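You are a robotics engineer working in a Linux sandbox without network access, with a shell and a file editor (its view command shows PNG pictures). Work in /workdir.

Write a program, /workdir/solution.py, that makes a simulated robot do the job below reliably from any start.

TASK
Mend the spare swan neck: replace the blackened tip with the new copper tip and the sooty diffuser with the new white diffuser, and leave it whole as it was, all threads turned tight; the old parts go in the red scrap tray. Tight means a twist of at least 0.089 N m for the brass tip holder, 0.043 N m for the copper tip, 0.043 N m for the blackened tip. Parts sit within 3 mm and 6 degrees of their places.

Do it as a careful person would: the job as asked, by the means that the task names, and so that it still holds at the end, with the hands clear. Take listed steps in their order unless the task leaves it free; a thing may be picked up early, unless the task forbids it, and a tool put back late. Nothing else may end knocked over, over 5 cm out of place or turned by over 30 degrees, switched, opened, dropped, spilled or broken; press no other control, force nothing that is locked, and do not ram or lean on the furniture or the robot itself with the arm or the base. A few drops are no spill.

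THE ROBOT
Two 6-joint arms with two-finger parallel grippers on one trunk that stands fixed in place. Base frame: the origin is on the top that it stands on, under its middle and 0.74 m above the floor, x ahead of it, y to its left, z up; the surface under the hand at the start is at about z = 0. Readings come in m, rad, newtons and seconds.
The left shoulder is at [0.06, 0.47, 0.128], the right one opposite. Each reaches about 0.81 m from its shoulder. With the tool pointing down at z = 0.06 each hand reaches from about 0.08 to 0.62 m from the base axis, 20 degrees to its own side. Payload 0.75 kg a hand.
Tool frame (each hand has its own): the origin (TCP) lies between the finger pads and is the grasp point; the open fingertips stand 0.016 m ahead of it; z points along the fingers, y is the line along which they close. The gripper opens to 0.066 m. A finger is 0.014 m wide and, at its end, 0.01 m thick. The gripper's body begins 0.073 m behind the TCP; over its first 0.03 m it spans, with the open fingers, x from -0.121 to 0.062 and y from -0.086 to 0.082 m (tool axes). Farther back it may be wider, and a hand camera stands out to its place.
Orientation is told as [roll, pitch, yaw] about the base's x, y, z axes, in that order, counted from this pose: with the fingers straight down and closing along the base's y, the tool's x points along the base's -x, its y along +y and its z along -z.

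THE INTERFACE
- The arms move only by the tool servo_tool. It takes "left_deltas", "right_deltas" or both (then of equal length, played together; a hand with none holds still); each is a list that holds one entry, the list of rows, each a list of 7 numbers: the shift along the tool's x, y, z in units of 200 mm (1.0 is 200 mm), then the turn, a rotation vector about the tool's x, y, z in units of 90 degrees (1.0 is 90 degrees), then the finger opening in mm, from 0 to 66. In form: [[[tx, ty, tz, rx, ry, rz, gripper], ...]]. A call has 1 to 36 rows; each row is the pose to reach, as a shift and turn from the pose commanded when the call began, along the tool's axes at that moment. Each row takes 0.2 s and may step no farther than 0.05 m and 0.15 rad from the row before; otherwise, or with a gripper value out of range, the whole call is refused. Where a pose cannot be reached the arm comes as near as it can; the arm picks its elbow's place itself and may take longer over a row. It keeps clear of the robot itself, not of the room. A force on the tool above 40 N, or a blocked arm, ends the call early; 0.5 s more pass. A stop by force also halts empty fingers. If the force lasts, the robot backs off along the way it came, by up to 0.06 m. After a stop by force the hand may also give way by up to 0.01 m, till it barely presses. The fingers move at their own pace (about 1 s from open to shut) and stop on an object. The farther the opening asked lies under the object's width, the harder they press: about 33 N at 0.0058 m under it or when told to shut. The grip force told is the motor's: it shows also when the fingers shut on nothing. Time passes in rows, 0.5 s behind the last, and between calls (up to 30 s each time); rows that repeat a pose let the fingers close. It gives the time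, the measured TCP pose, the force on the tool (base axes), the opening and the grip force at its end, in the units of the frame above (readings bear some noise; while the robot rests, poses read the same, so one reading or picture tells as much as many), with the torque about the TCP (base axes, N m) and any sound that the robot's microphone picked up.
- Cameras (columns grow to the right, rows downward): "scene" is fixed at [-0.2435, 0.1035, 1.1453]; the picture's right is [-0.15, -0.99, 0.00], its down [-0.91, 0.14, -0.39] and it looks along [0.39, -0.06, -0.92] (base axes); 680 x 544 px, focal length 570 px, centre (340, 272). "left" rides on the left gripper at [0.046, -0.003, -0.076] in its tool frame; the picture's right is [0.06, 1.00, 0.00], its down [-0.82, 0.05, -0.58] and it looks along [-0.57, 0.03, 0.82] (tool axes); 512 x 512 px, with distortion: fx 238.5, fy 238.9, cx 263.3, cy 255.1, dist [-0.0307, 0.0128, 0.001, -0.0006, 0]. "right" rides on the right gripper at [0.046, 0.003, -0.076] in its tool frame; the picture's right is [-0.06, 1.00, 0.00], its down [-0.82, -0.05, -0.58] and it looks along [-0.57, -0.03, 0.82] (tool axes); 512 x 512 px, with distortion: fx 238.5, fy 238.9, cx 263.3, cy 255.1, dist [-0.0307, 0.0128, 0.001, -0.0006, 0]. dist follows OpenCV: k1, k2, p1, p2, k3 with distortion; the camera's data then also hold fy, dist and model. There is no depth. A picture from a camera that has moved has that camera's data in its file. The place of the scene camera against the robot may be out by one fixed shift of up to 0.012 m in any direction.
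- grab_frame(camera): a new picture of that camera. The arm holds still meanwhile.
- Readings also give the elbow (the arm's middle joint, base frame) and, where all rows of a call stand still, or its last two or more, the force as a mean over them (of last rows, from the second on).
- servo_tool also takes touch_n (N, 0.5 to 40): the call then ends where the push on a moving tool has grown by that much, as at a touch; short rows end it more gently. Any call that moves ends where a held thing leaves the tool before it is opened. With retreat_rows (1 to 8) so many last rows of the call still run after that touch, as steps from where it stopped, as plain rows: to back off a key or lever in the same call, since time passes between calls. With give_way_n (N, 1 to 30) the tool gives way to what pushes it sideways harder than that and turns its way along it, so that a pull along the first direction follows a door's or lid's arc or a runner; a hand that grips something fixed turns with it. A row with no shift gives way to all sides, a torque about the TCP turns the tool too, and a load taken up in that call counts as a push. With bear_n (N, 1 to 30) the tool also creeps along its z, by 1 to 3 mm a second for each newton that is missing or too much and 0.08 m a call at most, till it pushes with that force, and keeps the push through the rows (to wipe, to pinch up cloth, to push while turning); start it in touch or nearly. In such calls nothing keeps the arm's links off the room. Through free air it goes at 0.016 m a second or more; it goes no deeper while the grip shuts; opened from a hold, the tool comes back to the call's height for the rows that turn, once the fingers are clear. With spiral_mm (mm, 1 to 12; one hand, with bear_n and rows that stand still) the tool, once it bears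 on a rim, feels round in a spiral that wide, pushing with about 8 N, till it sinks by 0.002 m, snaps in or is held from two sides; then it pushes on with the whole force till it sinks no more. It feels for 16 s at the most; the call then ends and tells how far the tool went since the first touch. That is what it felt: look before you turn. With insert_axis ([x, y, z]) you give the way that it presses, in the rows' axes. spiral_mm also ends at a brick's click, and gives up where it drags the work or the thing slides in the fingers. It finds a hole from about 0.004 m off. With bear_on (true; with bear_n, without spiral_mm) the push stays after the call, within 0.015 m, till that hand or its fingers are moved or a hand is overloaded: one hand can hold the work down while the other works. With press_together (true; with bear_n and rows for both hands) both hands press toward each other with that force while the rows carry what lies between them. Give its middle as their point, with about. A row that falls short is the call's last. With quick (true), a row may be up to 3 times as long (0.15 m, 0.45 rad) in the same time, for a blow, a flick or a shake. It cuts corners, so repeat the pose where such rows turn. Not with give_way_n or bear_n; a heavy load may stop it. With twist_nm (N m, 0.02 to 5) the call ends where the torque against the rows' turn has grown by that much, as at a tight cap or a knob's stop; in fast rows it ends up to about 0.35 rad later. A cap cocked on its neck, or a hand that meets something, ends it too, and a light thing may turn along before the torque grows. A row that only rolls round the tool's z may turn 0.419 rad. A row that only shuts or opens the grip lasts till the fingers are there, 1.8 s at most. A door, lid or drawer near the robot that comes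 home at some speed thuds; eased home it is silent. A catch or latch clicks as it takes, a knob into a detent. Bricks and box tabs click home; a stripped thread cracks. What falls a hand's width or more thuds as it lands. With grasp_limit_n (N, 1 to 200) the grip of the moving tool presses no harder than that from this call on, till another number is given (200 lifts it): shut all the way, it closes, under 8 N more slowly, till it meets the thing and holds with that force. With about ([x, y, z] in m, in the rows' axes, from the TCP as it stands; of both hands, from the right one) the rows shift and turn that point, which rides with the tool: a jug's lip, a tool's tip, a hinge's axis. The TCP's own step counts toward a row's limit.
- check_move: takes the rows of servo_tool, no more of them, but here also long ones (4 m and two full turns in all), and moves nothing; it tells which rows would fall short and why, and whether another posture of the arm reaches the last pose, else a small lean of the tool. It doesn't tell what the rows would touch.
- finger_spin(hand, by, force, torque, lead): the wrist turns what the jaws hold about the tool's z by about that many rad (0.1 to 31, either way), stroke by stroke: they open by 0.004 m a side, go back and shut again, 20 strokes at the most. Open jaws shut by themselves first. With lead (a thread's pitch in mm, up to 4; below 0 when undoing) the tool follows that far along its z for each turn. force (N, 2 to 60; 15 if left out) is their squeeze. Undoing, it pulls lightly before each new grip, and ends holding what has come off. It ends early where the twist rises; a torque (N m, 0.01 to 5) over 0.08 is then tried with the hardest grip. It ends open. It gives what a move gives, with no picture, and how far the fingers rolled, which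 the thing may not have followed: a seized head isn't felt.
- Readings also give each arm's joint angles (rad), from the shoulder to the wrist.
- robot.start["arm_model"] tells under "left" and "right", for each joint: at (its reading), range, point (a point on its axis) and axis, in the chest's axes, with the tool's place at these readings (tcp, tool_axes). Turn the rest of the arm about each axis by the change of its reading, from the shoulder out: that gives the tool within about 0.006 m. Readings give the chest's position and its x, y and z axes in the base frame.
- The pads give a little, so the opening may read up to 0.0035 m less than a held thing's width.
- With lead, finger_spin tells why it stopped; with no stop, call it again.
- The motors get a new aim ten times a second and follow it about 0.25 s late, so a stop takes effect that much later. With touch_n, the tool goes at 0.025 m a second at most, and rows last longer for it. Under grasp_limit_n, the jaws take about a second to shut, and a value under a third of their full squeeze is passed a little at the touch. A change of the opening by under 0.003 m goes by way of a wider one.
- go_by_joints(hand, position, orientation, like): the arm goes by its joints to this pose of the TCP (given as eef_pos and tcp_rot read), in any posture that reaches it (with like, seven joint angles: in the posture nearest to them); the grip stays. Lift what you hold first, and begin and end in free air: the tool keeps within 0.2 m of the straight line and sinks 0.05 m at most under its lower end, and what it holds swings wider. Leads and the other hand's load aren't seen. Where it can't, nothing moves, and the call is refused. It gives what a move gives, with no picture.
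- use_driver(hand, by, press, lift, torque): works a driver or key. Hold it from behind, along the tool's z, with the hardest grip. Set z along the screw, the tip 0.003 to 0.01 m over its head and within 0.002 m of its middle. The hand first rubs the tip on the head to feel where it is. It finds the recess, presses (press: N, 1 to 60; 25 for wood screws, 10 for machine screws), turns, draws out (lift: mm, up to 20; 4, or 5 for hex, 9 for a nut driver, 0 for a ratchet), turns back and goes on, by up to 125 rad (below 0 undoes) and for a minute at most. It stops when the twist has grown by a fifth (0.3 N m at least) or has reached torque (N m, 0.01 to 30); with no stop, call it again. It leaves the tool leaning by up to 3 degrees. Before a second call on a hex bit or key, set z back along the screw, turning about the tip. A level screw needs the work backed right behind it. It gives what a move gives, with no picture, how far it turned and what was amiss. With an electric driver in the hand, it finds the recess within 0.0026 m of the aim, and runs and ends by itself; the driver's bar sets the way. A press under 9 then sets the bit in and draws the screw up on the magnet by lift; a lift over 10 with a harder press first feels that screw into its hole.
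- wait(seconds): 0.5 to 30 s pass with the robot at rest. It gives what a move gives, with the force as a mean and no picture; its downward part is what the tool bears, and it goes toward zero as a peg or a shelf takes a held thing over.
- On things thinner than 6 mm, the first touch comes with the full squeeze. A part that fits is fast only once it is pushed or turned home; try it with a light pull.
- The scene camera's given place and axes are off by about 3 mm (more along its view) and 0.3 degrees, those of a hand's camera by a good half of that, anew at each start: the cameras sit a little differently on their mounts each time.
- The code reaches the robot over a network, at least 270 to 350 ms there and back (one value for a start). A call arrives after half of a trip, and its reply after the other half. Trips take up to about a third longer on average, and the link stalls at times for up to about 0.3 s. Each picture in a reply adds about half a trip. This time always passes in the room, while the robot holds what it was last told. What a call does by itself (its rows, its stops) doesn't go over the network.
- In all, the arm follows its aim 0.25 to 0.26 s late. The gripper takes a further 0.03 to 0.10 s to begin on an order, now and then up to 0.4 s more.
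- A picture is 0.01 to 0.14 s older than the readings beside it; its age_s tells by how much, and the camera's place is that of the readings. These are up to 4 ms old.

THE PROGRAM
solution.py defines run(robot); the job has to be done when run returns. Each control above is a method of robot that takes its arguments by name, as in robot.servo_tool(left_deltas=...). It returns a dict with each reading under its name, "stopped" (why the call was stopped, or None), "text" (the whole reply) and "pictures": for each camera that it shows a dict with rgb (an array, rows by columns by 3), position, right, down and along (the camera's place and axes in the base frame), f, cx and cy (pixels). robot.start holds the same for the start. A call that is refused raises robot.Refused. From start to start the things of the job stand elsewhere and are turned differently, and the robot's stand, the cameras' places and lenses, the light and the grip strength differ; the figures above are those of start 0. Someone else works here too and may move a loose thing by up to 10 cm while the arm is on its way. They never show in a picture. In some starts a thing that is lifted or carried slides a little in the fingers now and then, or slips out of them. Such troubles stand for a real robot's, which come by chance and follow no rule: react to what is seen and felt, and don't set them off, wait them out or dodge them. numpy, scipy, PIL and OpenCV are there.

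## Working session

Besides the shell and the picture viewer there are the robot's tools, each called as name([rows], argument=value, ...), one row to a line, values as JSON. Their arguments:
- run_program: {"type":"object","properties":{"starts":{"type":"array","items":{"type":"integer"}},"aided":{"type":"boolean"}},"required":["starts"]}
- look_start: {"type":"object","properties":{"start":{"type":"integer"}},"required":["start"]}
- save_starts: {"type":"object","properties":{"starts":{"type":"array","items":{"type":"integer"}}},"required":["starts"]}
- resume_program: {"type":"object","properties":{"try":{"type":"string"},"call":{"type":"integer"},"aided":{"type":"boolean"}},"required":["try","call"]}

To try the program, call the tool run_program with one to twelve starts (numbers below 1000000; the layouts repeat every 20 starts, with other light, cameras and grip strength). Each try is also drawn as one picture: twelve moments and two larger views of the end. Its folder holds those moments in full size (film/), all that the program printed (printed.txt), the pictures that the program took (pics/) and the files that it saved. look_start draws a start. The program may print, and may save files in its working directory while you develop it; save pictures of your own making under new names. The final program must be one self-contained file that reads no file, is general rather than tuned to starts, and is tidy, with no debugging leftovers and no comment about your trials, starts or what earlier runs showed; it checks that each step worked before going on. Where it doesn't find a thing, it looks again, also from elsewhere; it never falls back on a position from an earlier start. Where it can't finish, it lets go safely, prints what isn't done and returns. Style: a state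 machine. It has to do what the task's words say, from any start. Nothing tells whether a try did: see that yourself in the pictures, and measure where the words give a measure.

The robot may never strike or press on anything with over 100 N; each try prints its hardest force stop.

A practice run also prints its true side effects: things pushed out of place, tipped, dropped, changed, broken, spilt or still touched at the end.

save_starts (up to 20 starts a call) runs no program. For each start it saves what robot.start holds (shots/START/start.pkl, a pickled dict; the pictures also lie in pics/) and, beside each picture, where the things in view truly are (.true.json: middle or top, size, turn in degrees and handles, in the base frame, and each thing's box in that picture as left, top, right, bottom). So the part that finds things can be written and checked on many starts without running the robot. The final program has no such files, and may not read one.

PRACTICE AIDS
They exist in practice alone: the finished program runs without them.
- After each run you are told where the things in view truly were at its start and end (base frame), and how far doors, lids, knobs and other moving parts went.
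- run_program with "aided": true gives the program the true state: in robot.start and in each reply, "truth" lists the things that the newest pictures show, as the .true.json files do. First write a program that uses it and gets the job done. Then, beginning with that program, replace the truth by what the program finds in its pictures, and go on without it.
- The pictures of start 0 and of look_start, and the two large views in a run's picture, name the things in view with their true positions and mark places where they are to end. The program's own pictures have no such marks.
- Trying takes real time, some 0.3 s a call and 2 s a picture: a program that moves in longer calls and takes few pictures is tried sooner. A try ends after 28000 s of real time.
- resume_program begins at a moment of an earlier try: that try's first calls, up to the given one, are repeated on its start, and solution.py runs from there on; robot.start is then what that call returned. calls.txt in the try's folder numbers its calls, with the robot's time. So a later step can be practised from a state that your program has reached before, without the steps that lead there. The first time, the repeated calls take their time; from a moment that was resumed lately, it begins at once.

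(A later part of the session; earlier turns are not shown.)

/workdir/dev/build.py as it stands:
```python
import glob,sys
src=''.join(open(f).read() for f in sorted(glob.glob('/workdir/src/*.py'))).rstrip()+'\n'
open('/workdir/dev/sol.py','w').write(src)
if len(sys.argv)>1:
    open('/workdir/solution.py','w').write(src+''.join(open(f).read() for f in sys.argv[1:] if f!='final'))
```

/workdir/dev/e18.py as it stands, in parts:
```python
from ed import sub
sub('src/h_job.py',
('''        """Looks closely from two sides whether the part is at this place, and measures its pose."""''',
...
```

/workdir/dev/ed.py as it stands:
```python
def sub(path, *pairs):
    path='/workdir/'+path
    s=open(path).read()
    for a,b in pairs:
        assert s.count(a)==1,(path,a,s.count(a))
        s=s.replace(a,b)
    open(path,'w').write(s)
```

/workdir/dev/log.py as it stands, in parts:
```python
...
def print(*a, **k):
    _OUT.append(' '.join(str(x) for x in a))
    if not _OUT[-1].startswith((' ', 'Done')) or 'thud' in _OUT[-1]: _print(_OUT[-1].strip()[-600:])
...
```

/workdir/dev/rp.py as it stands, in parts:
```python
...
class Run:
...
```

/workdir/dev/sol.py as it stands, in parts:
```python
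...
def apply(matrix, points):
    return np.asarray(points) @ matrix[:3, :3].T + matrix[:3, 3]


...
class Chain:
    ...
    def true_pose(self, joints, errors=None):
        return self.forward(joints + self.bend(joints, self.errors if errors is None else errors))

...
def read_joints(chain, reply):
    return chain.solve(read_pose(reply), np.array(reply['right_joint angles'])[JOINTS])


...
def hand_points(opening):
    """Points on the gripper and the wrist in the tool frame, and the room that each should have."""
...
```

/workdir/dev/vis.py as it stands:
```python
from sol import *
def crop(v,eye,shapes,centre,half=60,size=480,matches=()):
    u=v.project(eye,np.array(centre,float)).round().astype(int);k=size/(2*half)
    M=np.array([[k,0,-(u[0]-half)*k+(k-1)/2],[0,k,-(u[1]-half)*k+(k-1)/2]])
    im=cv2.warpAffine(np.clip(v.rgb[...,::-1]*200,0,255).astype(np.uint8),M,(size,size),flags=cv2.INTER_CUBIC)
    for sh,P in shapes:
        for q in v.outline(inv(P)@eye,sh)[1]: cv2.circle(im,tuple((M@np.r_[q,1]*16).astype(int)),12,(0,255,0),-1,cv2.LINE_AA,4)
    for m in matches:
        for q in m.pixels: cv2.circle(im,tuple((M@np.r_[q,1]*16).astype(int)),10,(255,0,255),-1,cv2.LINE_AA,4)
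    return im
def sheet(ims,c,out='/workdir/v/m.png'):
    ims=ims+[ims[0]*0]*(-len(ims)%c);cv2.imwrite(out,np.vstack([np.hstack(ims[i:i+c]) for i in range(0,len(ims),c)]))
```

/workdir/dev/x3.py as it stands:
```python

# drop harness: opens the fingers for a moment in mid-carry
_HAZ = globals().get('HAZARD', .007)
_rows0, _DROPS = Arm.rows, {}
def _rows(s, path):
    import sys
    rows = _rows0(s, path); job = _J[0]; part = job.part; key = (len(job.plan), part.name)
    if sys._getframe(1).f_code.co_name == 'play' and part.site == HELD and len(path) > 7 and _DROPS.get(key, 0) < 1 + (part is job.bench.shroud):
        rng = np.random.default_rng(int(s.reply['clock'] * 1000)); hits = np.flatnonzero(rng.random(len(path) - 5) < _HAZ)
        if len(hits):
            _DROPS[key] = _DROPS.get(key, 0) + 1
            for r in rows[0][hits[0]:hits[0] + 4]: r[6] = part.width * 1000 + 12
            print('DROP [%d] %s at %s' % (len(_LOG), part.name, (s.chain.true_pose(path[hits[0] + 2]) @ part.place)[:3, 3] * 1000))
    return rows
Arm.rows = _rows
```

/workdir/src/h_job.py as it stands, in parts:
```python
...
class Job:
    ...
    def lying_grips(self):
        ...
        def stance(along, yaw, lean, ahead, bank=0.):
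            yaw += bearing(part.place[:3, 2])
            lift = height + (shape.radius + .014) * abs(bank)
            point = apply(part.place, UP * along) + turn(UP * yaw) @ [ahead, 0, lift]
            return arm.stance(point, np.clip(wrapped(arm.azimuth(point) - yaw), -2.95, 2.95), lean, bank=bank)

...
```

```bash
cd /workdir; grep -v "^  *File\|^  *~\|^  *\^" runs/063_start668/detail.txt | head -70 | cut -c1-200
```

```text
    refine [254] at [ 259.9 -529.    -1. ] moved [-0.4  0.8 -0.1] axis [ -0.3   0.2 100. ] share 0.83
  [254] t=598 -> grip_loose  tool [ 260.6 -530.5  140.7] w 0.0505 brass[ 258 -537   13]/-48/0
    grip 1 [-0.29, -0.21, 2.57, -0.07, 0.77, -1.02] z [-0.0, 0.0, -1.0] room 8.3
    grip_loose [258] at [ 260.5 -529.9   -1. ] moved [ 0.8 -0.7  0. ] tilt [-0.2  0.1] share 0.97
  [264] t=615 -> lift  tool [ 259.7 -529.9   21.8] w 0.0141 brass[ 258 -537   13]/-48/0
    look [267] at [ 260.8 -530.1   25.7] moved [ 0.1 -0.   0.3] tilt [-0.  -0.5] share 0.84
  [267] t=620 -> deliver  tool [ 260.3 -530.8   48.2] w 0.0141 
    shows_on_neck [283] at [190.4 -54.2 139.1] moved [ 1.2  1.3 -5.5] tilt [-0.  0.] share 0.23
    candidates [287] [([316.0, -564.0, 6.0], [0.9, 0.3, -0.0]), ([316.0, -563.0, 6.0], [1.0, 0.3, -0.0]), ([316.0, -564.0, 6.0], [1.0, 0.3, -0.0])]
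    refine [293] at [ 316.8 -565.8    6.7] moved [ 0.8 -1.5  1. ] axis [93.6 35.1  0.6] share 0.95
  [293] t=697 -> grip_loose  tool [ 328.9 -560.   140.6] w 0.0497 brass[ 326 -571    7]/-162/91
    grip 1 [-0.58, 0.35, 2.01, 0.28, 1.3, 0.47] z [-0.2, 0.53, -0.83] room 1.4
    grip_loose [299] at [ 317.1 -566.     6.7] moved [-0.  -0.3  0.1] tilt [53.7 20.1] share 0.87
  [302] t=718 -> lift  tool [ 331.5 -566.8   21. ] w 0.0259 brass[ 326 -571    8]/-168/91
    look [305] at [ 324.7 -581.9   32.2] moved [ 0.1 -0.   2.4] tilt [53.6 20.3] share 0.44
    look [305] at [ 343.6 -574.7   32.3] moved [0.1 0.  3.6] tilt [-53.6 -20.3] share 0.57
  [305] t=723 -> deliver  tool [ 336.9 -583.4   46.5] w 0.0259 
held 0 [-3.3  9.4 15. ] [-0. -1.  0.]
    shows_on_neck [321] at [190.5 -54.  138.7] moved [ 1.4  1.1 -5.9] tilt [-0.  0.] share 0.28
    candidates [325] [([379.0, -577.0, 6.0], [0.3, 0.9, -0.0]), ([379.0, -577.0, 6.0], [0.3, 0.9, -0.0]), ([387.0, -552.0, 6.0], [-0.3, -0.9, 0.0])]
    refine [331] at [ 378.  -578.     8.1] moved [-0.7 -1.   2.4] axis [32.2 94.7 -2. ] share 0.80
  [331] t=796 -> grip_loose  tool [ 383.  -564.7  139.8] w 0.0497 brass[ 379 -576    8]/-22/93
trouble 4 the hand cannot get at the tip holder
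  [334] t=804 -> find  tool [ 383.1 -565.1  161.1] w 0.0618 brass[ 379 -576    8]/-22/93
    refine [342] at [ 377.7 -578.2    8. ] moved [-0.3 -0.1 -0.1] axis [32.9 94.3 -4. ] share 0.86
  [342] t=822 -> grip_loose  tool [ 382.4 -566.   141.3] w 0.0498 brass[ 379 -576    8]/-22/93
    grip 1 [0.17, 0.47, 1.98, -0.85, 1.33, 2.54] z [-0.26, -0.74, -0.62] room 3.3
    grip_loose [348] at [ 375.2 -582.8    8.2] moved [-0.   0.8 -5.2] tilt [18.9 54.1] share 0.62
  [354] t=854 -> lift  tool [ 385.1 -558.6   17.9] w 0.0155 brass[ 380 -577    8]/-22/94
    look [357] at [ 386.4 -550.2   34.2] moved [ 0.7 -0.   1. ] tilt [18.9 54.1] share 0.38
    look [357] at [ 383.8 -557.6   34.5] moved [ 0.8 -0.  -1.6] tilt [18.9 54.1] share 0.55
    look [357] at [ 394.7 -526.5   34.2] moved [ 1.4 -0.   0. ] tilt [-18.9 -54.1] share 0.30
  [357] t=860 -> deliver  tool [ 394.6 -526.6   43.6] w 0.0155 
    shows_on_neck [374] at [190.6 -54.2 139. ] moved [ 1.4  1.6 -5.6] tilt [-0.  0.] share 0.26
    candidates [378] [([331.0, -591.0, 6.0], [-0.0, 1.0, -0.0]), ([331.0, -591.0, 6.0], [-0.0, 1.0, -0.0]), ([334.0, -590.0, 6.0], [-0.2, 1.0, -0.0])]
    refine [384] at [ 331.6 -592.     7.5] moved [ 0.4 -1.4  1.8] axis [-5.6 99.8 -1.9] share 0.87
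  [384] t=932 -> grip_loose  tool [ 330.8 -577.   141.1] w 0.0502 brass[ 327 -588    8]/5/93
    grip 1 [-0.65, -0.11, 2.68, 1.27, 0.38, 1.23] z [0.56, 0.03, -0.83] room 1.9
    grip_loose [390] at [ 333.8 -593.8    7.5] moved [ 0.  -2.2 -2. ] tilt [-3.2 57.2] share 0.91
trouble 15 the arm was held up (stopped in row 7 (right hand): the force on the tool passed its limit at 41 N (the readings are from after the stop); the commanded pose is now the measured one)
  [395] t=962 -> find  tool [ 310.  -583.1  149.9] w 0.0532 brass[ 327 -588    8]/5/93
    refine [403] at [ 332.  -591.9    7.3] moved [-1.9  2.  -0.2] axis [-7.7 99.6 -3.8] share 0.86
  [403] t=979 -> grip_loose  tool [ 333.7 -581.6  140.1] w 0.0499 brass[ 327 -588    8]/5/93
    grip 1 [-0.38, 0.06, 2.29, -0.07, 0.79, 1.13] z [-0.0, 0.0, -1.0] room 2.6
    grip_loose [409] at [ 332.1 -593.3    7.4] moved [-0.  -0.1 -1.4] tilt [-4.4 57.1] share 0.70
  [413] t=1002 -> lift  tool [ 331.  -580.    18.7] w 0.0154 brass[ 327 -588    8]/5/94
    look [416] at [ 332.4 -594.5   34.9] moved [ 0.3 -0.  -0.6] tilt [-4.3 57.1] share 0.77
    look [416] at [ 330.4 -568.1   34.3] moved [0.8 0.  0.4] tilt [  4.3 -57.1] share 0.53
  [416] t=1007 -> deliver  tool [ 331.3 -580.6   45.9] w 0.0154 
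Traceback (most recent call last):
<run_path>.Slipped: the part has slipped out of the fingers

cpu 47 calls 420 pics 85
```

```bash
cd /workdir/dev; python3 - <<'E'
from rp import *
r=Run('063_start668');ch=r.job.arm.chain
print(r.job.bench.board[2,3])
for i in list(range(298,304))+list(range(389,394)):
    n,kw,o=r.L[i]
    if 'right_eef_pos' in o:
        T=ch.true_pose(read_joints(ch,o));pts,need=hand_points(o['right_width']);P=apply(T,pts);k=P[len(P)-700:,2].argmin()+len(P)-700
        print(i,n,np.round(T[:3,3]*1000,1),o['right_width'],o['right_ft_force'],o['right_wrist_torque'],(o['stopped'] or '')[:20],pts[k],P[k]*1000)
E
grep -h "^    grip [0-9]" ../runs/05[0-7]*/detail.txt | awk -F'z ' '{print $2}' | sort | uniq -c | sort -k1nr | awk '$4!="-1.0]"' | head -50
```

```text
-0.002309674056620015
298 servo_tool [ 337.2 -583.2   41.6] 0.0407 [-0.5, -0.1, -0.2] [-0.05, -0.04, -0.02]  [-0.12 -0.03 -0.07] [ 355.96 -726.91   33.62]
300 servo_tool [ 333.  -570.8   20.1] 0.0402 [-0.8, -6.3, 11.7] [0.07, -0.16, -0.09]  [-0.12 -0.03 -0.07] [ 352.13 -714.42   12.33]
301 servo_tool [ 331.9 -567.2   20.5] 0.0406 [1.6, -1.6, 0.1] [0.03, -0.07, -0.05]  [-0.12  0.03 -0.07] [ 412.21 -687.82   12.92]
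302 servo_tool [ 331.5 -566.8   21. ] 0.0259 [-0.5, 0.5, -0.1] [-0.12, -0.08, -0.06]  [-0.12  0.03 -0.07] [ 411.84 -687.36   12.81]
303 servo_tool [ 334.4 -575.6   34.8] 0.0259 [-0.4, 0.6, -2.3] [-0.09, -0.05, -0.05]  [-0.12  0.03 -0.07] [ 414.88 -696.1    27.05]
389 servo_tool [ 306.9 -579.9   41.5] 0.0411 [0.4, 1.8, -0.6] [-0.01, -0.01, -0.01]  [-0.12 -0.03 -0.07] [ 164.19 -554.85   33.7 ]
391 servo_tool [ 325.1 -582.    20.2] 0.0411 [-0.9, 0.1, 6.4] [0.12, 0.02, -0.02] stopped in row 7 (ri [-0.12 -0.03 -0.07] [ 182.29 -557.88   10.74]
392 go_by_joints [ 325.6 -582.6   20.7] 0.0411 [0.2, -1.1, -0.2] [0.1, -0.02, 0.06]  [-0.12 -0.03 -0.07] [ 182.85 -558.45   10.49]
393 servo_tool [ 324.9 -582.1   20.5] 0.0531 [0.6, -1.3, 0.2] [0.08, -0.06, -0.01]  [-0.12 -0.03 -0.07] [ 182.21 -557.19   11.16]
      2 [-0.0, -0.3, -0.96] room -2.8
      2 [-0.2, -0.76, -0.62] room 3.7
      1 [-0.0, -0.2, -0.98] room 8.3
      1 [-0.0, -0.2, -0.98] room 8.5
      1 [-0.0, -0.3, -0.96] room -2.7
      1 [-0.01, -0.29, -0.96] room -3.8
      1 [-0.01, 0.22, -0.98] room 0.4
      1 [-0.02, -0.29, -0.96] room -0.8
      1 [-0.02, -0.29, -0.96] room -1.3
      1 [-0.02, -0.29, -0.96] room 0.3
      1 [-0.02, -0.29, -0.96] room 0.5
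      1 [-0.02, -0.29, -0.96] room 0.8
      1 [-0.03, -0.29, -0.96] room -0.6
      1 [-0.03, -0.29, -0.96] room -1.0
      1 [-0.03, -0.29, -0.96] room -2.1
      1 [-0.04, -0.2, -0.98] room 8.9
      1 [-0.04, -0.2, -0.98] room 9.0
      1 [-0.04, -0.29, -0.96] room -1.8
      1 [-0.04, -0.29, -0.96] room -2.4
      1 [-0.05, -0.19, -0.98] room 8.5
      1 [-0.07, -0.33, -0.94] room 1.9
      1 [-0.1, -0.17, -0.98] room -0.0
      1 [-0.13, -0.77, -0.62] room 2.9
      1 [-0.14, -0.77, -0.62] room 1.4
      1 [-0.15, -0.77, -0.62] room 4.8
      1 [-0.15, 0.3, -0.94] room -2.0
      1 [-0.16, -0.77, -0.62] room 3.9
      1 [-0.16, -0.77, -0.62] room 5.2
      1 [-0.18, -0.29, -0.94] room 6.5
      1 [-0.2, -0.76, -0.62] room -0.9
      1 [-0.2, -0.76, -0.62] room 1.3
      1 [-0.2, -0.76, -0.62] room 2.3
      1 [-0.2, -0.76, -0.62] room 3.9
      1 [-0.2, -0.76, -0.62] room 5.1
      1 [-0.2, -0.76, -0.62] room 5.8
      1 [-0.25, -0.74, -0.62] room 3.3
      1 [-0.28, 0.09, -0.96] room 1.0
      1 [-0.29, 0.07, -0.96] room 0.2
      1 [0.03, 0.16, -0.99] room 1.3
      1 [0.1, 0.17, -0.98] room 2.6
```

```bash
cd /workdir/dev; python3 - <<'E'
from ed import sub
sub('src/h_job.py',("lift = height + (shape.radius + .014) * abs(bank)\n","lift = height + (shape.radius + .014) * abs(bank) + .006 * max(-lean, 0)\n"))
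E
cd ..; python3 dev/build.py dev/log.py dev/x3.py
```

```text
(no output)
```

run_program(starts=[1382,1403,1424,1445,1466,1487,1508,1529,1550,1571], aided=true)

```text
start 1382: the program ran to its end; ended at 1357 s after 605 calls; force stops 0; side effects: none; picture: runs/064_start1382/film.png
truly, at the start (base frame, m): swan neck holder middle [0.197, -0.062, 0.075], turned -143.0 degrees; white diffuser middle [0.168, -0.226, 0.028], turned -92.0 degrees; copper tip middle [0.087, -0.198, 0.015], turned -147.0 degrees; nickel gas shroud middle [0.176, -0.078, 0.154], turned -143.0 degrees; blackened tip middle [0.176, -0.078, 0.179], turned -143.0 degrees; red scrap tray top [0.137, 0.149, 0.004], turned -69.0 degrees; spares board middle [0.168, -0.254, 0.013], turned -92.0 degrees; neck leaflet middle [0.449, -0.071, 0.133], turned -101.0 degrees
truly, at the end (base frame, m): swan neck holder middle [0.197, -0.062, 0.075], turned -143.0 degrees; copper tip middle [0.176, -0.078, 0.179], turned -1.0 degrees; nickel gas shroud middle [0.176, -0.078, 0.154], turned 119.0 degrees; blackened tip middle [0.13, 0.164, 0.009], turned 173.0 degrees; sooty diffuser middle [0.145, 0.136, 0.012], turned -136.0 degrees; red scrap tray top [0.137, 0.151, 0.004], turned -70.0 degrees; spares board middle [0.168, -0.254, 0.013], turned -92.0 degrees; neck leaflet middle [0.449, -0.071, 0.133], turned -101.0 degrees
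[40] heard: thud
park: the part has slipped out of the fingers
park: the shroud does not stand where it was put
cpu 90 calls 606 pics 105

start 1403: the program ran to its end; ended at 3186 s after 1214 calls; force stops 0; side effects: none; picture: runs/064_start1403/film.png
truly, at the start (base frame, m): swan neck holder middle [0.18, -0.064, 0.075], turned -144.0 degrees; white diffuser middle [0.109, -0.234, 0.028], turned -106.0 degrees; copper tip middle [0.13, -0.366, 0.015], turned -117.0 degrees; nickel gas shroud middle [0.159, -0.079, 0.154], turned -144.0 degrees; red scrap tray top [0.157, 0.155, 0.004], turned -104.0 degrees; neck leaflet middle [0.447, -0.086, 0.133], turned -91.0 degrees; spares board middle [0.101, -0.261, 0.013], turned -106.0 degrees
truly, at the end (base frame, m): swan neck holder middle [0.18, -0.064, 0.075], turned -144.0 degrees; white diffuser middle [0.158, -0.08, 0.136], turned -119.0 degrees; brass tip holder middle [0.159, -0.079, 0.157], turned -82.0 degrees; copper tip middle [0.197, -0.505, 0.015], turned -3.0 degrees; nickel gas shroud middle [0.276, -0.419, 0.042], turned 119.0 degrees; blackened tip middle [0.162, 0.165, 0.009], turned 171.0 degrees; sooty diffuser middle [0.152, 0.137, 0.012], turned -166.0 degrees; red scrap tray top [0.157, 0.159, 0.004], turned -104.0 degrees; spares board middle [0.101, -0.261, 0.013], turned -106.0 degrees; neck leaflet middle [0.447, -0.086, 0.133], turned -91.0 degrees
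DROP [39] shroud at [ 242.7 -350.1  219.2]
[39] heard: thud
park: the part has slipped out of the fingers
DROP [239] tip holder at [ 189.4 -233.1  221.6]
[239] heard: thud
park: the part has slipped out of the fingers
grip_loose: the tip holder has moved
DROP [469] sooty diffuser at [147.7 140.7  17.2]
DROP [508] white diffuser at [152.9 -79.1 137.7]
mount: the white diffuser does not go on
[744] heard: thud
park: the part has slipped out of the fingers
grip_loose: the hand does not come to its place
grip_loose: the hand cannot get at the copper tip
grip_loose: the hand does not come to its place
find: the copper tip is not to be seen
Not done: screw the copper tip in; push the shroud on
cpu 522 calls 1215 pics 275

start 1424: the program ran to its end; ended at 1207 s after 564 calls; force stops 0; side effects: none; picture: runs/064_start1424/film.png
truly, at the start (base frame, m): swan neck holder middle [0.226, -0.046, 0.075], turned -75.0 degrees; white diffuser middle [0.145, -0.201, 0.028], turned -109.0 degrees; copper tip middle [0.038, -0.262, 0.015], turned -25.0 degrees; nickel gas shroud middle [0.233, -0.072, 0.154], turned -75.0 degrees; blackened tip middle [0.233, -0.072, 0.179], turned -75.0 degrees; red scrap tray top [0.126, 0.138, 0.004], turned -86.0 degrees; spares board middle [0.135, -0.227, 0.013], turned -109.0 degrees; neck leaflet middle [0.45, -0.092, 0.133], turned -86.0 degrees
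truly, at the end (base frame, m): swan neck holder middle [0.226, -0.046, 0.075], turned -75.0 degrees; nickel gas shroud middle [0.233, -0.071, 0.155], turned -72.0 degrees; blackened tip middle [0.124, 0.147, 0.009], turned -9.0 degrees; sooty diffuser middle [0.129, 0.117, 0.012], turned -173.0 degrees; red scrap tray top [0.126, 0.14, 0.004], turned -86.0 degrees; spares board middle [0.135, -0.227, 0.013], turned -109.0 degrees; neck leaflet middle [0.45, -0.092, 0.133], turned -86.0 degrees
DROP [208] sooty diffuser at [175.1  39.4 213.8]
[208] heard: thud
scrap: the part has slipped out of the fingers
cpu 72 calls 565 pics 98

start 1445: the program ran to its end; ended at 1118 s after 513 calls; force stops 0; side effects: none; picture: runs/064_start1445/film.png
truly, at the start (base frame, m): swan neck holder middle [0.22, -0.056, 0.075], turned -85.0 degrees; white diffuser middle [0.143, -0.214, 0.028], turned -107.0 degrees; copper tip middle [0.127, -0.135, 0.015], turned 86.0 degrees; nickel gas shroud middle [0.222, -0.082, 0.154], turned -85.0 degrees; blackened tip middle [0.222, -0.082, 0.179], turned -85.0 degrees; red scrap tray top [0.153, 0.133, 0.004], turned -71.0 degrees; neck leaflet middle [0.422, -0.091, 0.133], turned -97.0 degrees; spares board middle [0.135, -0.241, 0.013], turned -107.0 degrees
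truly, at the end (base frame, m): swan neck holder middle [0.22, -0.056, 0.075], turned -85.0 degrees; copper tip middle [0.223, -0.082, 0.179], turned 142.0 degrees; nickel gas shroud middle [0.223, -0.082, 0.154], turned -85.0 degrees; blackened tip middle [0.148, 0.142, 0.009], turned -6.0 degrees; sooty diffuser middle [0.161, 0.121, 0.012], turned -73.0 degrees; red scrap tray top [0.154, 0.135, 0.004], turned -71.0 degrees; spares board middle [0.135, -0.241, 0.013], turned -107.0 degrees; neck leaflet middle [0.422, -0.091, 0.133], turned -97.0 degrees
DROP [210] sooty diffuser at [169.5 115.7  10.2]
cpu 59 calls 514 pics 89

start 1466: the program ran to its end; ended at 1808 s after 846 calls; force stops 0; side effects: none; picture: runs/064_start1466/film.png
truly, at the start (base frame, m): swan neck holder middle [0.181, -0.037, 0.075], turned -45.0 degrees; white diffuser middle [0.141, -0.251, 0.028], turned -107.0 degrees; copper tip middle [0.222, -0.339, 0.015], turned -68.0 degrees; nickel gas shroud middle [0.2, -0.055, 0.154], turned -45.0 degrees; red scrap tray top [0.167, 0.16, 0.004], turned -86.0 degrees; spares board middle [0.133, -0.278, 0.013], turned -107.0 degrees; neck leaflet middle [0.435, -0.031, 0.133], turned -78.0 degrees
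truly, at the end (base frame, m): swan neck holder middle [0.181, -0.037, 0.075], turned -45.0 degrees; copper tip middle [0.2, -0.056, 0.179], turned -65.0 degrees; nickel gas shroud middle [0.2, -0.056, 0.154], turned -44.0 degrees; blackened tip middle [0.164, 0.171, 0.009], turned -12.0 degrees; sooty diffuser middle [0.169, 0.146, 0.012], turned -33.0 degrees; red scrap tray top [0.167, 0.163, 0.004], turned -86.0 degrees; spares board middle [0.133, -0.278, 0.013], turned -107.0 degrees; neck leaflet middle [0.435, -0.031, 0.133], turned -78.0 degrees
DROP [35] shroud at [202.  -49.8 142.4]
DROP [216] sooty diffuser at [168.8 149.6  11. ]
DROP [408] copper tip at [ 208.3 -143.7  219. ]
[408] heard: thud
mount: the part has slipped out of the fingers
cpu 135 calls 847 pics 141

start 1487: the program ran to its end; ended at 1623 s after 729 calls; force stops 0; side effects: none; picture: runs/064_start1487/film.png
truly, at the start (base frame, m): swan neck holder middle [0.183, -0.07, 0.075], turned -78.0 degrees; white diffuser middle [0.129, -0.233, 0.028], turned -83.0 degrees; copper tip middle [0.205, -0.198, 0.015], turned 97.0 degrees; nickel gas shroud middle [0.189, -0.095, 0.154], turned -78.0 degrees; blackened tip middle [0.189, -0.095, 0.179], turned -78.0 degrees; red scrap tray top [0.148, 0.121, 0.004], turned -83.0 degrees; spares board middle [0.132, -0.261, 0.013], turned -83.0 degrees
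truly, at the end (base frame, m): swan neck holder middle [0.184, -0.069, 0.075], turned -78.0 degrees; copper tip middle [0.189, -0.095, 0.179], turned 118.0 degrees; nickel gas shroud middle [0.189, -0.095, 0.154], turned -68.0 degrees; blackened tip middle [0.146, 0.14, 0.009], turned -9.0 degrees; sooty diffuser middle [0.152, 0.112, 0.012], turned -67.0 degrees; red scrap tray top [0.148, 0.127, 0.004], turned -83.0 degrees; spares board middle [0.127, -0.259, 0.013], turned -80.0 degrees; neck leaflet middle [0.42, -0.067, 0.133], turned -103.0 degrees
DROP [119] blackened tip at [148.5 151.6  11.9]
scrap: the part has slipped out of the fingers
DROP [182] tip holder at [ 212.5 -232.5  221.6]
[182] heard: thud
park: the part has slipped out of the fingers
DROP [293] sooty diffuser at [193.6 -89.1 154.4]
DROP [325] white diffuser at [ 137.5 -221.8   41. ]
lift: the part has slipped out of the fingers
cpu 120 calls 730 pics 127

start 1508: the program ran to its end; ended at 2122 s after 875 calls; force stops 0; side effects: none; picture: runs/064_start1508/film.png
truly, at the start (base frame, m): swan neck holder middle [0.188, -0.036, 0.075], turned -65.0 degrees; white diffuser middle [0.158, -0.193, 0.028], turned -94.0 degrees; nickel gas shroud middle [0.199, -0.06, 0.154], turned -65.0 degrees; red scrap tray top [0.13, 0.143, 0.004], turned -92.0 degrees; spares board middle [0.156, -0.221, 0.013], turned -94.0 degrees; neck leaflet middle [0.454, -0.046, 0.133], turned -85.0 degrees
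truly, at the end (base frame, m): swan neck holder middle [0.188, -0.036, 0.075], turned -65.0 degrees; nickel gas shroud middle [0.199, -0.06, 0.154], turned 164.0 degrees; blackened tip middle [0.146, 0.189, 0.009], turned 97.0 degrees; sooty diffuser middle [0.13, 0.125, 0.012], turned -52.0 degrees; red scrap tray top [0.13, 0.144, 0.004], turned -92.0 degrees; spares board middle [0.156, -0.221, 0.013], turned -94.0 degrees; neck leaflet middle [0.454, -0.046, 0.133], turned -85.0 degrees
DROP [114] blackened tip at [145.5 115.  173.9]
[114] heard: thud
scrap: the part has slipped out of the fingers
DROP [248] sooty diffuser at [117.2 134.3   7.6]
DROP [542] shroud at [ 243.3 -313.2  217.9]
[542] heard: thud
mount: the part has slipped out of the fingers
[601] heard: thud
mount: the part has slipped out of the fingers
[684] heard: thud
park: the part has slipped out of the fingers
DROP [756] shroud at [ 266.3 -421.1  220.9]
[756] heard: thud
mount: the part has slipped out of the fingers
cpu 251 calls 876 pics 171

start 1529: the program ran to its end; ended at 2629 s after 1165 calls; force stops 0; side effects: none; picture: runs/064_start1529/film.png
truly, at the start (base frame, m): swan neck holder middle [0.174, -0.059, 0.075], turned -112.0 degrees; white diffuser middle [0.167, -0.218, 0.028], turned -91.0 degrees; copper tip middle [0.088, -0.199, 0.015], turned 81.0 degrees; nickel gas shroud middle [0.164, -0.084, 0.154], turned -112.0 degrees; red scrap tray top [0.112, 0.154, 0.004], turned -112.0 degrees; spares board middle [0.166, -0.246, 0.013], turned -91.0 degrees; neck leaflet middle [0.448, -0.074, 0.133], turned -81.0 degrees
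truly, at the end (base frame, m): swan neck holder middle [0.174, -0.059, 0.075], turned -112.0 degrees; white diffuser middle [0.164, -0.084, 0.136], turned -64.0 degrees; brass tip holder middle [0.164, -0.084, 0.157], turned 123.0 degrees; copper tip middle [0.405, -0.634, 0.005], turned 170.0 degrees; nickel gas shroud middle [0.273, -0.413, 0.042], turned -173.0 degrees; blackened tip middle [0.135, 0.164, 0.009], turned -6.0 degrees; sooty diffuser middle [0.107, 0.153, 0.012], turned -98.0 degrees; red scrap tray top [0.112, 0.159, 0.004], turned -112.0 degrees; spares board middle [0.167, -0.247, 0.013], turned -92.0 degrees; neck leaflet middle [0.448, -0.074, 0.133], turned -81.0 degrees
DROP [218] sooty diffuser at [112.7 138.2  18.9]
scrap: the part has slipped out of the fingers
DROP [360] tip holder at [ 231.7 -359.9  219.5]
[360] heard: thud
mount: the part has slipped out of the fingers
DROP [666] copper tip at [ 155.3 -107.6  219.9]
[666] heard: thud
mount: the part has slipped out of the fingers
[729] heard: thud
park: the part has slipped out of the fingers
grip_loose: the arm was held up (out of reach)
grip_loose: the arm was held up (out of reach)
grip_loose: the copper tip has moved
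park: the part has slipped out of the fingers
mount: the arm was held up (out of reach)
recover: the arm was held up (out of reach)
mount: the arm was held up (out of reach)
Not done: screw the copper tip in; push the shroud on
cpu 273 calls 1166 pics 200

start 1550: the program ran to its end; ended at 1124 s after 467 calls; force stops 0; side effects: tn old diffuser was dropped, not set down; picture: runs/064_start1550/film.png
truly, at the start (base frame, m): swan neck holder middle [0.209, -0.039, 0.075], turned -86.0 degrees; white diffuser middle [0.112, -0.216, 0.028], turned -86.0 degrees; copper tip middle [0.071, -0.27, 0.015], turned 80.0 degrees; nickel gas shroud middle [0.211, -0.066, 0.154], turned -86.0 degrees; red scrap tray top [0.105, 0.138, 0.004], turned -103.0 degrees; spares board middle [0.114, -0.244, 0.013], turned -86.0 degrees; neck leaflet middle [0.433, -0.071, 0.133], turned -97.0 degrees
truly, at the end (base frame, m): swan neck holder middle [0.209, -0.039, 0.075], turned -86.0 degrees; white diffuser middle [0.112, -0.216, 0.028], turned -86.0 degrees; brass tip holder middle [0.381, -0.429, 0.013], turned -24.0 degrees; copper tip middle [0.271, -0.427, 0.015], turned -2.0 degrees; nickel gas shroud middle [0.258, -0.535, 0.042], turned -174.0 degrees; blackened tip middle [0.109, 0.145, 0.009], turned -6.0 degrees; sooty diffuser middle [0.243, -0.034, 0.029], turned -7.0 degrees; red scrap tray top [0.105, 0.139, 0.004], turned -103.0 degrees; spares board middle [0.114, -0.244, 0.013], turned -86.0 degrees; neck leaflet middle [0.433, -0.071, 0.133], turned -97.0 degrees
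DROP [248] sooty diffuser at [195.2 -37.  241.4]
[248] heard: thud
scrap: the part has slipped out of the fingers
grip_loose: the hand cannot get at the sooty diffuser
grip_loose: the hand cannot get at the sooty diffuser
grip_loose: the hand cannot get at the sooty diffuser
grip_loose: the hand cannot get at the sooty diffuser
grip_loose: the hand cannot get at the sooty diffuser
grip_loose: the hand cannot get at the sooty diffuser
grip_loose: the hand cannot get at the sooty diffuser
grip_loose: the hand cannot get at the sooty diffuser
grip_loose: the hand cannot get at the sooty diffuser
grip_loose: the hand cannot get at the sooty diffuser
grip_loose: the hand cannot get at the sooty diffuser
grip_loose: the hand cannot get at the sooty diffuser
Not done: scrap the sooty diffuser; fit the white diffuser; screw the holder on; screw the copper tip in; push the shroud on
cpu 138 calls 468 pics 100

start 1571: the program ran to its end; ended at 1141 s after 529 calls; force stops 0; side effects: none; picture: runs/064_start1571/film.png
truly, at the start (base frame, m): swan neck holder middle [0.259, -0.042, 0.075], turned -88.0 degrees; white diffuser middle [0.183, -0.225, 0.028], turned -121.0 degrees; copper tip middle [0.123, -0.095, 0.015], turned 23.0 degrees; nickel gas shroud middle [0.26, -0.069, 0.154], turned -88.0 degrees; blackened tip middle [0.26, -0.069, 0.179], turned -88.0 degrees; red scrap tray top [0.163, 0.144, 0.004], turned -90.0 degrees; spares board middle [0.169, -0.249, 0.013], turned -121.0 degrees; neck leaflet middle [0.446, -0.051, 0.133], turned -86.0 degrees
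truly, at the end (base frame, m): swan neck holder middle [0.26, -0.043, 0.075], turned -88.0 degrees; copper tip middle [0.26, -0.069, 0.179], turned 169.0 degrees; nickel gas shroud middle [0.26, -0.069, 0.154], turned -88.0 degrees; blackened tip middle [0.163, 0.157, 0.009], turned -9.0 degrees; sooty diffuser middle [0.163, 0.128, 0.012], turned -73.0 degrees; red scrap tray top [0.163, 0.147, 0.004], turned -90.0 degrees; spares board middle [0.169, -0.249, 0.013], turned -121.0 degrees; neck leaflet middle [0.446, -0.051, 0.133], turned -86.0 degrees
cpu 59 calls 530 pics 89
```

```bash
cd /workdir; grep -h snap_home runs/064_*/detail.txt | cut -c1-200; sed -n '/\[744\] heard/,$p' runs/064_start1403/detail.txt | grep -v "^    look\|candidates.*\[\]" | head -90 | cut -c1-190
```

```text
    snap_home [(175.9, 0, None), (163.1, 10, None), (162.3, 10, 'snap'), (161.9, 16, None)]
    snap_home [(178.3, 0, None), (164.3, 8, None), (164.3, 9, 'snap')]
    snap_home [(177.8, 1, None), (165.8, 10, None), (164.5, 16, 'snap'), (164.5, 17, None)]
    snap_home [(175.2, 5, None), (162.2, 10, 'snap'), (161.7, 16, None), (161.7, 17, None)]
    snap_home [(175.1, 4, None), (162.5, 10, 'snap'), (161.6, 15, None), (161.6, 18, None)]
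    snap_home [(173.0, 2, None), (159.9, 10, 'snap'), (159.4, 10, None), (159.1, 16, None)]
    snap_home [(177.5, 1, None), (164.3, 10, 'snap'), (164.1, 17, None)]
      [744] heard: thud
park: the part has slipped out of the fingers
  [747] t=1681 -> find  tool [ 261.1 -530.3  153.6] w 0.0210 coppe[ 197 -505   15]/-3/180
    shows_on_neck [756] at [153.2 -81.  160.9] moved [ 0.6  1.2 -2.5] tilt [0. 0.] share 0.36
    candidates [760] [([190.0, -507.0, -4.0], [0.0, 0.0, 1.0])]
    refine [765] at [ 188.6 -506.8   -1.2] moved [-1.   0.3  2.6] axis [ -0.2   0.7 100. ] share 0.47
    candidates [770] [([202.0, 3.0, 21.0], [-1.0, 0.2, -0.0]), ([180.0, 11.0, 21.0], [0.7, -0.7, -0.0]), ([179.0, 11.0, 21.0], [0.8, -0.6, -0.0])]
    refine [776] at [212.4   3.1  21.6] moved [10.8  0.2  0.4] axis [-91.   41.4   0.1] share 0.37
    refine [783] at [193.1  15.8  21.3] moved [13.4  4.9 -0. ] axis [ 59.3 -80.5  -0.1] share 0.38
    candidates [786] [([188.0, 109.0, 5.0], [-0.6, -0.8, -0.0]), ([238.0, -12.0, -4.0], [0.0, 0.0, 1.0]), ([157.0, 86.0, 5.0], [0.2, 1.0, 0.0])]
    refine [792] at [193.  109.2   9.6] moved [5.3 0.1 4.4] axis [-64.8 -76.1   0.3] share 0.53
    refine [799] at [229.9 -21.7  10.9] moved [-8.3 -9.7 14.6] axis [-9.5 -2.  99.5] share 0.32
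    candidates [804] [([190.0, -507.0, -4.0], [-0.0, -0.0, 1.0]), ([190.0, -504.0, 1.0], [-0.0, -1.0, 0.0])]
    refine [810] at [ 186.5 -497.5    2.8] moved [-3.2  6.1  1.5] axis [  9.2 -99.6   0.6] share 0.28
    candidates [813] [([188.0, -507.0, -4.0], [-0.0, 0.0, 1.0])]
    candidates [815] [([65.0, -59.0, 1.0], [0.8, 0.6, -0.0]), ([64.0, -57.0, 1.0], [0.9, 0.5, -0.0]), ([65.0, -58.0, 1.0], [0.8, 0.6, -0.0])]
    refine [821] at [ 98.2 -44.5   1.3] moved [33.3 14.1  0. ] axis [-78.  -62.6   0.1] share 0.22
    candidates [827] [([190.0, -507.0, -4.0], [0.0, 0.0, 1.0]), ([193.0, -507.0, 1.0], [-1.0, -0.0, 0.0]), ([168.0, -507.0, 1.0], [1.0, -0.0, 0.0])]
    refine [833] at [ 153.  -505.7    1.3] moved [-39.6   1.6  -0. ] axis [99.2 13.  -0.1] share 0.35
    candidates [836] [([98.0, 139.0, 5.0], [0.1, 1.0, 0.0]), ([96.0, 133.0, 5.0], [0.2, 1.0, 0.0]), ([96.0, 133.0, 5.0], [0.2, 1.0, 0.0])]
    refine [842] at [ 96.  131.1   4.4] moved [-2.2 -8.2 -1. ] axis [13.1 99.1  0.6] share 0.64
  [846] t=2003 -> grip_loose  tool [ 199.7 -599.6  269.8] w 0.0499 coppe[ 197 -505   15]/-3/180
    grip 2 [1.5, 1.4, -0.09, 0.03, 2.09, 0.1] z [-0.04, -0.29, -0.96] room -4.3
    grip_loose [852] at [ 99.1 127.4   4.4] moved [ 0.  -3.5 -3.3] tilt [ 7.5 56.8] share 0.63
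grip_loose: the hand does not come to its place
  [857] t=2042 -> find  tool [ 92.7  36.  141.5] w 0.0359 coppe[ 197 -505   15]/-3/180
    refine [865] at [ 99.6 144.9   5.2] moved [ 0.5 17.5  0.8] axis [-12.9 -99.2  -1.4] share 0.51
    candidates [868] [([154.0, 96.0, 5.0], [-0.3, 1.0, -0.0]), ([151.0, 90.0, 5.0], [-0.2, 1.0, 0.0]), ([151.0, 90.0, 5.0], [-0.2, 1.0, 0.0])]
    refine [874] at [152.2  91.2   5.5] moved [-1.4 -4.4  0.2] axis [-26.7  96.4   0.3] share 0.47
    candidates [877] [([156.0, 157.0, 0.0], [0.0, -0.0, 1.0]), ([102.0, 152.0, 5.0], [-0.4, -0.9, -0.0]), ([119.0, 218.0, 5.0], [-0.4, -0.9, 0.0])]
    refine [883] at [145.4 146.3 -13.8] moved [-10.2 -10.6 -14. ] axis [ -1.3  -2.2 100. ] share 0.45
    refine [890] at [100.8 144.5   6.2] moved [-1.6 -7.8  0.8] axis [-38.3 -92.4  -0.1] share 0.45
    candidates [893] [([201.0, -0.0, 21.0], [-0.9, 0.4, 0.0]), ([177.0, 22.0, 1.0], [1.0, -0.3, -0.0]), ([180.0, 10.0, 21.0], [0.7, -0.7, -0.0])]
    refine [899] at [214.8   0.5  21.7] moved [13.6  0.6  0.4] axis [-85.4  52.    0.2] share 0.39
    refine [906] at [213.1   9.7   0.3] moved [ 36.4 -12.6  -0.9] axis [-98.7  15.9   0.2] share 0.39
    candidates [909] [([153.0, 101.0, 5.0], [0.8, -0.5, 0.0]), ([165.0, 114.0, 5.0], [0.2, -1.0, -0.0]), ([165.0, 117.0, 5.0], [-0.1, -1.0, -0.0])]
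    refine [915] at [149.1 101.4   3.4] moved [-4.3  0.2 -1.7] axis [ 84.2 -54.    0.1] share 0.56
    refine [922] at [177.  115.7   4.3] moved [11.9  1.9 -1.1] axis [ 20.6 -97.9  -0.9] share 0.51
    candidates [927] [([190.0, -507.0, -4.0], [-0.0, -0.0, 1.0]), ([190.0, -504.0, 1.0], [-0.1, -1.0, 0.0]), ([187.0, -525.0, 1.0], [0.2, 1.0, 0.0])]
    refine [933] at [ 188.8 -507.1   -0.2] moved [-1.2 -0.2  3.4] axis [  0.7  -1.1 100. ] share 0.47
    refine [940] at [ 187.1 -497.6    3.7] moved [-2.9  6.3  2.4] axis [  7.7 -99.7   0.6] share 0.30
    candidates [943] [([189.0, -507.0, -4.0], [-0.0, 0.0, 1.0])]
    candidates [945] [([78.0, -51.0, -4.0], [-0.0, -0.0, 1.0]), ([65.0, -55.0, 1.0], [0.9, 0.4, -0.0]), ([87.0, -37.0, 1.0], [-0.7, -0.7, 0.0])]
    refine [951] at [ 83.9 -55.7  -5.6] moved [ 5.8 -5.1 -1.8] axis [ 1.7 -4.2 99.9] share 0.24
    refine [958] at [ 76.6 -60.8   1.8] moved [11.9 -6.1  0.4] axis [79.8 60.3 -0.3] share 0.23
    candidates [964] [([189.0, -507.0, -4.0], [0.0, 0.0, 1.0]), ([169.0, -510.0, 1.0], [1.0, 0.2, -0.0]), ([193.0, -508.0, 1.0], [-1.0, 0.0, 0.0])]
    refine [970] at [ 189.6 -508.7    4.1] moved [20.9  0.8  2.9] axis [-99.8  -6.4   0.8] share 0.36
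    candidates [973] [([97.0, 139.0, 1.0], [0.2, 1.0, 0.0]), ([97.0, 139.0, 1.0], [0.2, 1.0, 0.0]), ([97.0, 139.0, 1.0], [0.2, 1.0, 0.0])]
    refine [979] at [ 96.5 131.3   1.9] moved [-0.3 -7.6  0.5] axis [ 8.5 99.6 -0. ] share 0.59
  [983] t=2431 -> grip_loose  tool [ 199.2 -599.9  270.1] w 0.0500 coppe[ 197 -505   15]/-3/180
grip_loose: the hand cannot get at the copper tip
  [987] t=2451 -> find  tool [ 199.5 -600.3  290.5] w 0.0620 coppe[ 197 -505   15]/-3/180
    refine [994] at [ 99.8 156.5   2.9] moved [ 3.3 25.2  1. ] axis [-16.  -98.7   0.3] share 0.56
    candidates [997] [([260.0, -85.0, 1.0], [-0.6, -0.8, 0.0]), ([152.0, 99.0, 5.0], [-0.2, 1.0, -0.0]), ([255.0, -108.0, 1.0], [-0.1, 1.0, -0.0])]
    refine [1003] at [253.6 -70.4   1.8] moved [-6.8 14.7  0.5] axis [-55.6 -83.1  -0.1] share 0.31
    refine [1010] at [147.9  91.9   6.3] moved [-4.2 -6.6  1.1] axis [-20.4  97.9   0.3] share 0.49
    candidates [1013] [([91.0, 113.0, 5.0], [0.1, 1.0, 0.0]), ([105.0, 172.0, 5.0], [0.3, 1.0, 0.0]), ([100.0, 153.0, 1.0], [-0.3, -0.9, 0.0])]
    refine [1019] at [ 92.1 106.7   8.6] moved [ 0.7 -6.   3.3] axis [18.1 98.3  1.6] share 0.46
    refine [1026] at [106.2 171.8   5.4] moved [ 1.2 -0.3  0. ] axis [18.7 98.2  0.5] share 0.00
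    candidates [1029] [([175.0, 23.0, 1.0], [1.0, -0.3, -0.0]), ([175.0, 21.0, 1.0], [1.0, -0.1, 0.0]), ([204.0, 22.0, 1.0], [-1.0, -0.1, 0.0])]
    refine [1035] at [211.6   6.5   0.8] moved [ 36.4 -16.5  -0.5] axis [-90.   43.7  -0.1] share 0.26
    candidates [1042] [([190.0, -507.0, -4.0], [-0.0, -0.0, 1.0]), ([190.0, -506.0, -3.0], [-0.0, -0.0, 1.0]), ([190.0, -503.0, 1.0], [-0.1, -1.0, 0.0])]
    refine [1048] at [ 188.4 -506.9   -0.1] moved [-1.5 -0.4  3.4] axis [  1.4  -1.  100. ] share 0.47
    candidates [1051] [([189.0, -507.0, -4.0], [-0.0, 0.0, 1.0])]
    candidates [1053] [([64.0, -56.0, 1.0], [0.8, 0.5, -0.0]), ([70.0, -62.0, 1.0], [0.2, 1.0, -0.0]), ([98.0, -65.0, 21.0], [-0.8, 0.6, 0.0])]
    refine [1059] at [ 78.8 -59.9   1.9] moved [14.7 -4.1  0.6] axis [78.1 62.5  0. ] share 0.20
    refine [1066] at [ 77.5 -71.8   1.3] moved [  7.4 -10.1   0. ] axis [45.3 89.2 -0.1] share 0.27
    candidates [1072] [([189.0, -508.0, -4.0], [0.0, 0.0, 1.0]), ([196.0, -506.0, 1.0], [-1.0, -0.1, 0.0]), ([168.0, -509.0, 1.0], [1.0, 0.1, 0.0])]
    refine [1078] at [ 191.  -508.4    4.8] moved [-4.7 -2.   3.6] axis [-99.9   2.9   1.3] share 0.36
    candidates [1081] [([96.0, 136.0, 1.0], [0.2, 1.0, 0.0]), ([96.0, 136.0, 1.0], [0.2, 1.0, 0.0]), ([96.0, 136.0, 1.0], [0.2, 1.0, 0.0])]
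    refine [1087] at [ 99.4 156.7   3.3] moved [ 3.2 20.6  2. ] axis [-13.9 -99.   -0.6] share 0.62
    candidates [1091] [([189.0, -506.0, -4.0], [-0.0, 0.0, 1.0])]
  [1091] t=2790 -> grip_loose  tool [ 199.9 -600.4  269.8] w 0.0499 coppe[ 197 -505   15]/-3/180
    grip 1 [1.44, 1.39, -0.07, 0.24, 2.03, 0.34] z [-0.23, -0.22, -0.95] room -4.7
    grip_loose [1096] at [101.  157.1   3.3] moved [ 0.   1.5 -0.6] tilt [ -8.  -56.7] share 0.49
grip_loose: the hand does not come to its place
  [1101] t=2827 -> find  tool [ 97.9  52.1 138.6] w 0.0361 coppe[ 197 -505   15]/-3/180
    refine [1109] at [ 94.3 120.1   3. ] moved [ -6.7 -37.   -0.3] axis [12.5 99.2  1.2] share 0.48
    candidates [1112] [([165.0, 129.0, 5.0], [-1.0, 0.3, -0.0]), ([165.0, 129.0, 5.0], [-1.0, 0.3, -0.0]), ([166.0, 131.0, 5.0], [-1.0, 0.2, 0.0])]
    refine [1118] at [163.5 134.5   5.9] moved [-2.   5.   0.6] axis [-94.8  31.9  -0.1] share 0.44
    candidates [1121] [([107.0, 178.0, 1.0], [-0.4, -0.9, -0.0]), ([111.0, 185.0, 5.0], [-0.5, -0.9, 0.0]), ([103.0, 155.0, 5.0], [0.1, 1.0, 0.0])]
    refine [1127] at [109.1 161.3   2.1] moved [  2.1 -16.9   0.9] axis [-38.1 -92.4  -0.2] share 0.52
    candidates [1130] [([188.0, 15.0, 21.0], [-0.4, -0.9, 0.0]), ([176.0, 22.0, 1.0], [1.0, -0.3, 0.0]), ([176.0, 22.0, 1.0], [1.0, -0.2, -0.0])]
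    refine [1136] at [186.9 -10.1  21. ] moved [ -0.7 -24.9  -0.3] axis [31.3 95.  -0.7] share 0.20
    refine [1143] at [212.3   9.9   0.9] moved [ 36.5 -12.3  -0.3] axis [-99.   13.9  -0.1] share 0.35
    candidates [1146] [([238.0, -12.0, -4.0], [-0.0, 0.0, 1.0])]
    refine [1152] at [230.6 -20.7   9.4] moved [-7.4 -8.7 13.1] axis [-6.7 -1.9 99.8] share 0.47
    candidates [1157] [([190.0, -507.0, -3.0], [0.0, 0.0, 1.0])]
    refine [1163] at [ 188.5 -507.6    0.4] moved [-1.2 -0.5  3.9] axis [  2.2   0.8 100. ] share 0.53
    candidates [1166] [([189.0, -507.0, -4.0], [-0.0, 0.0, 1.0])]
```

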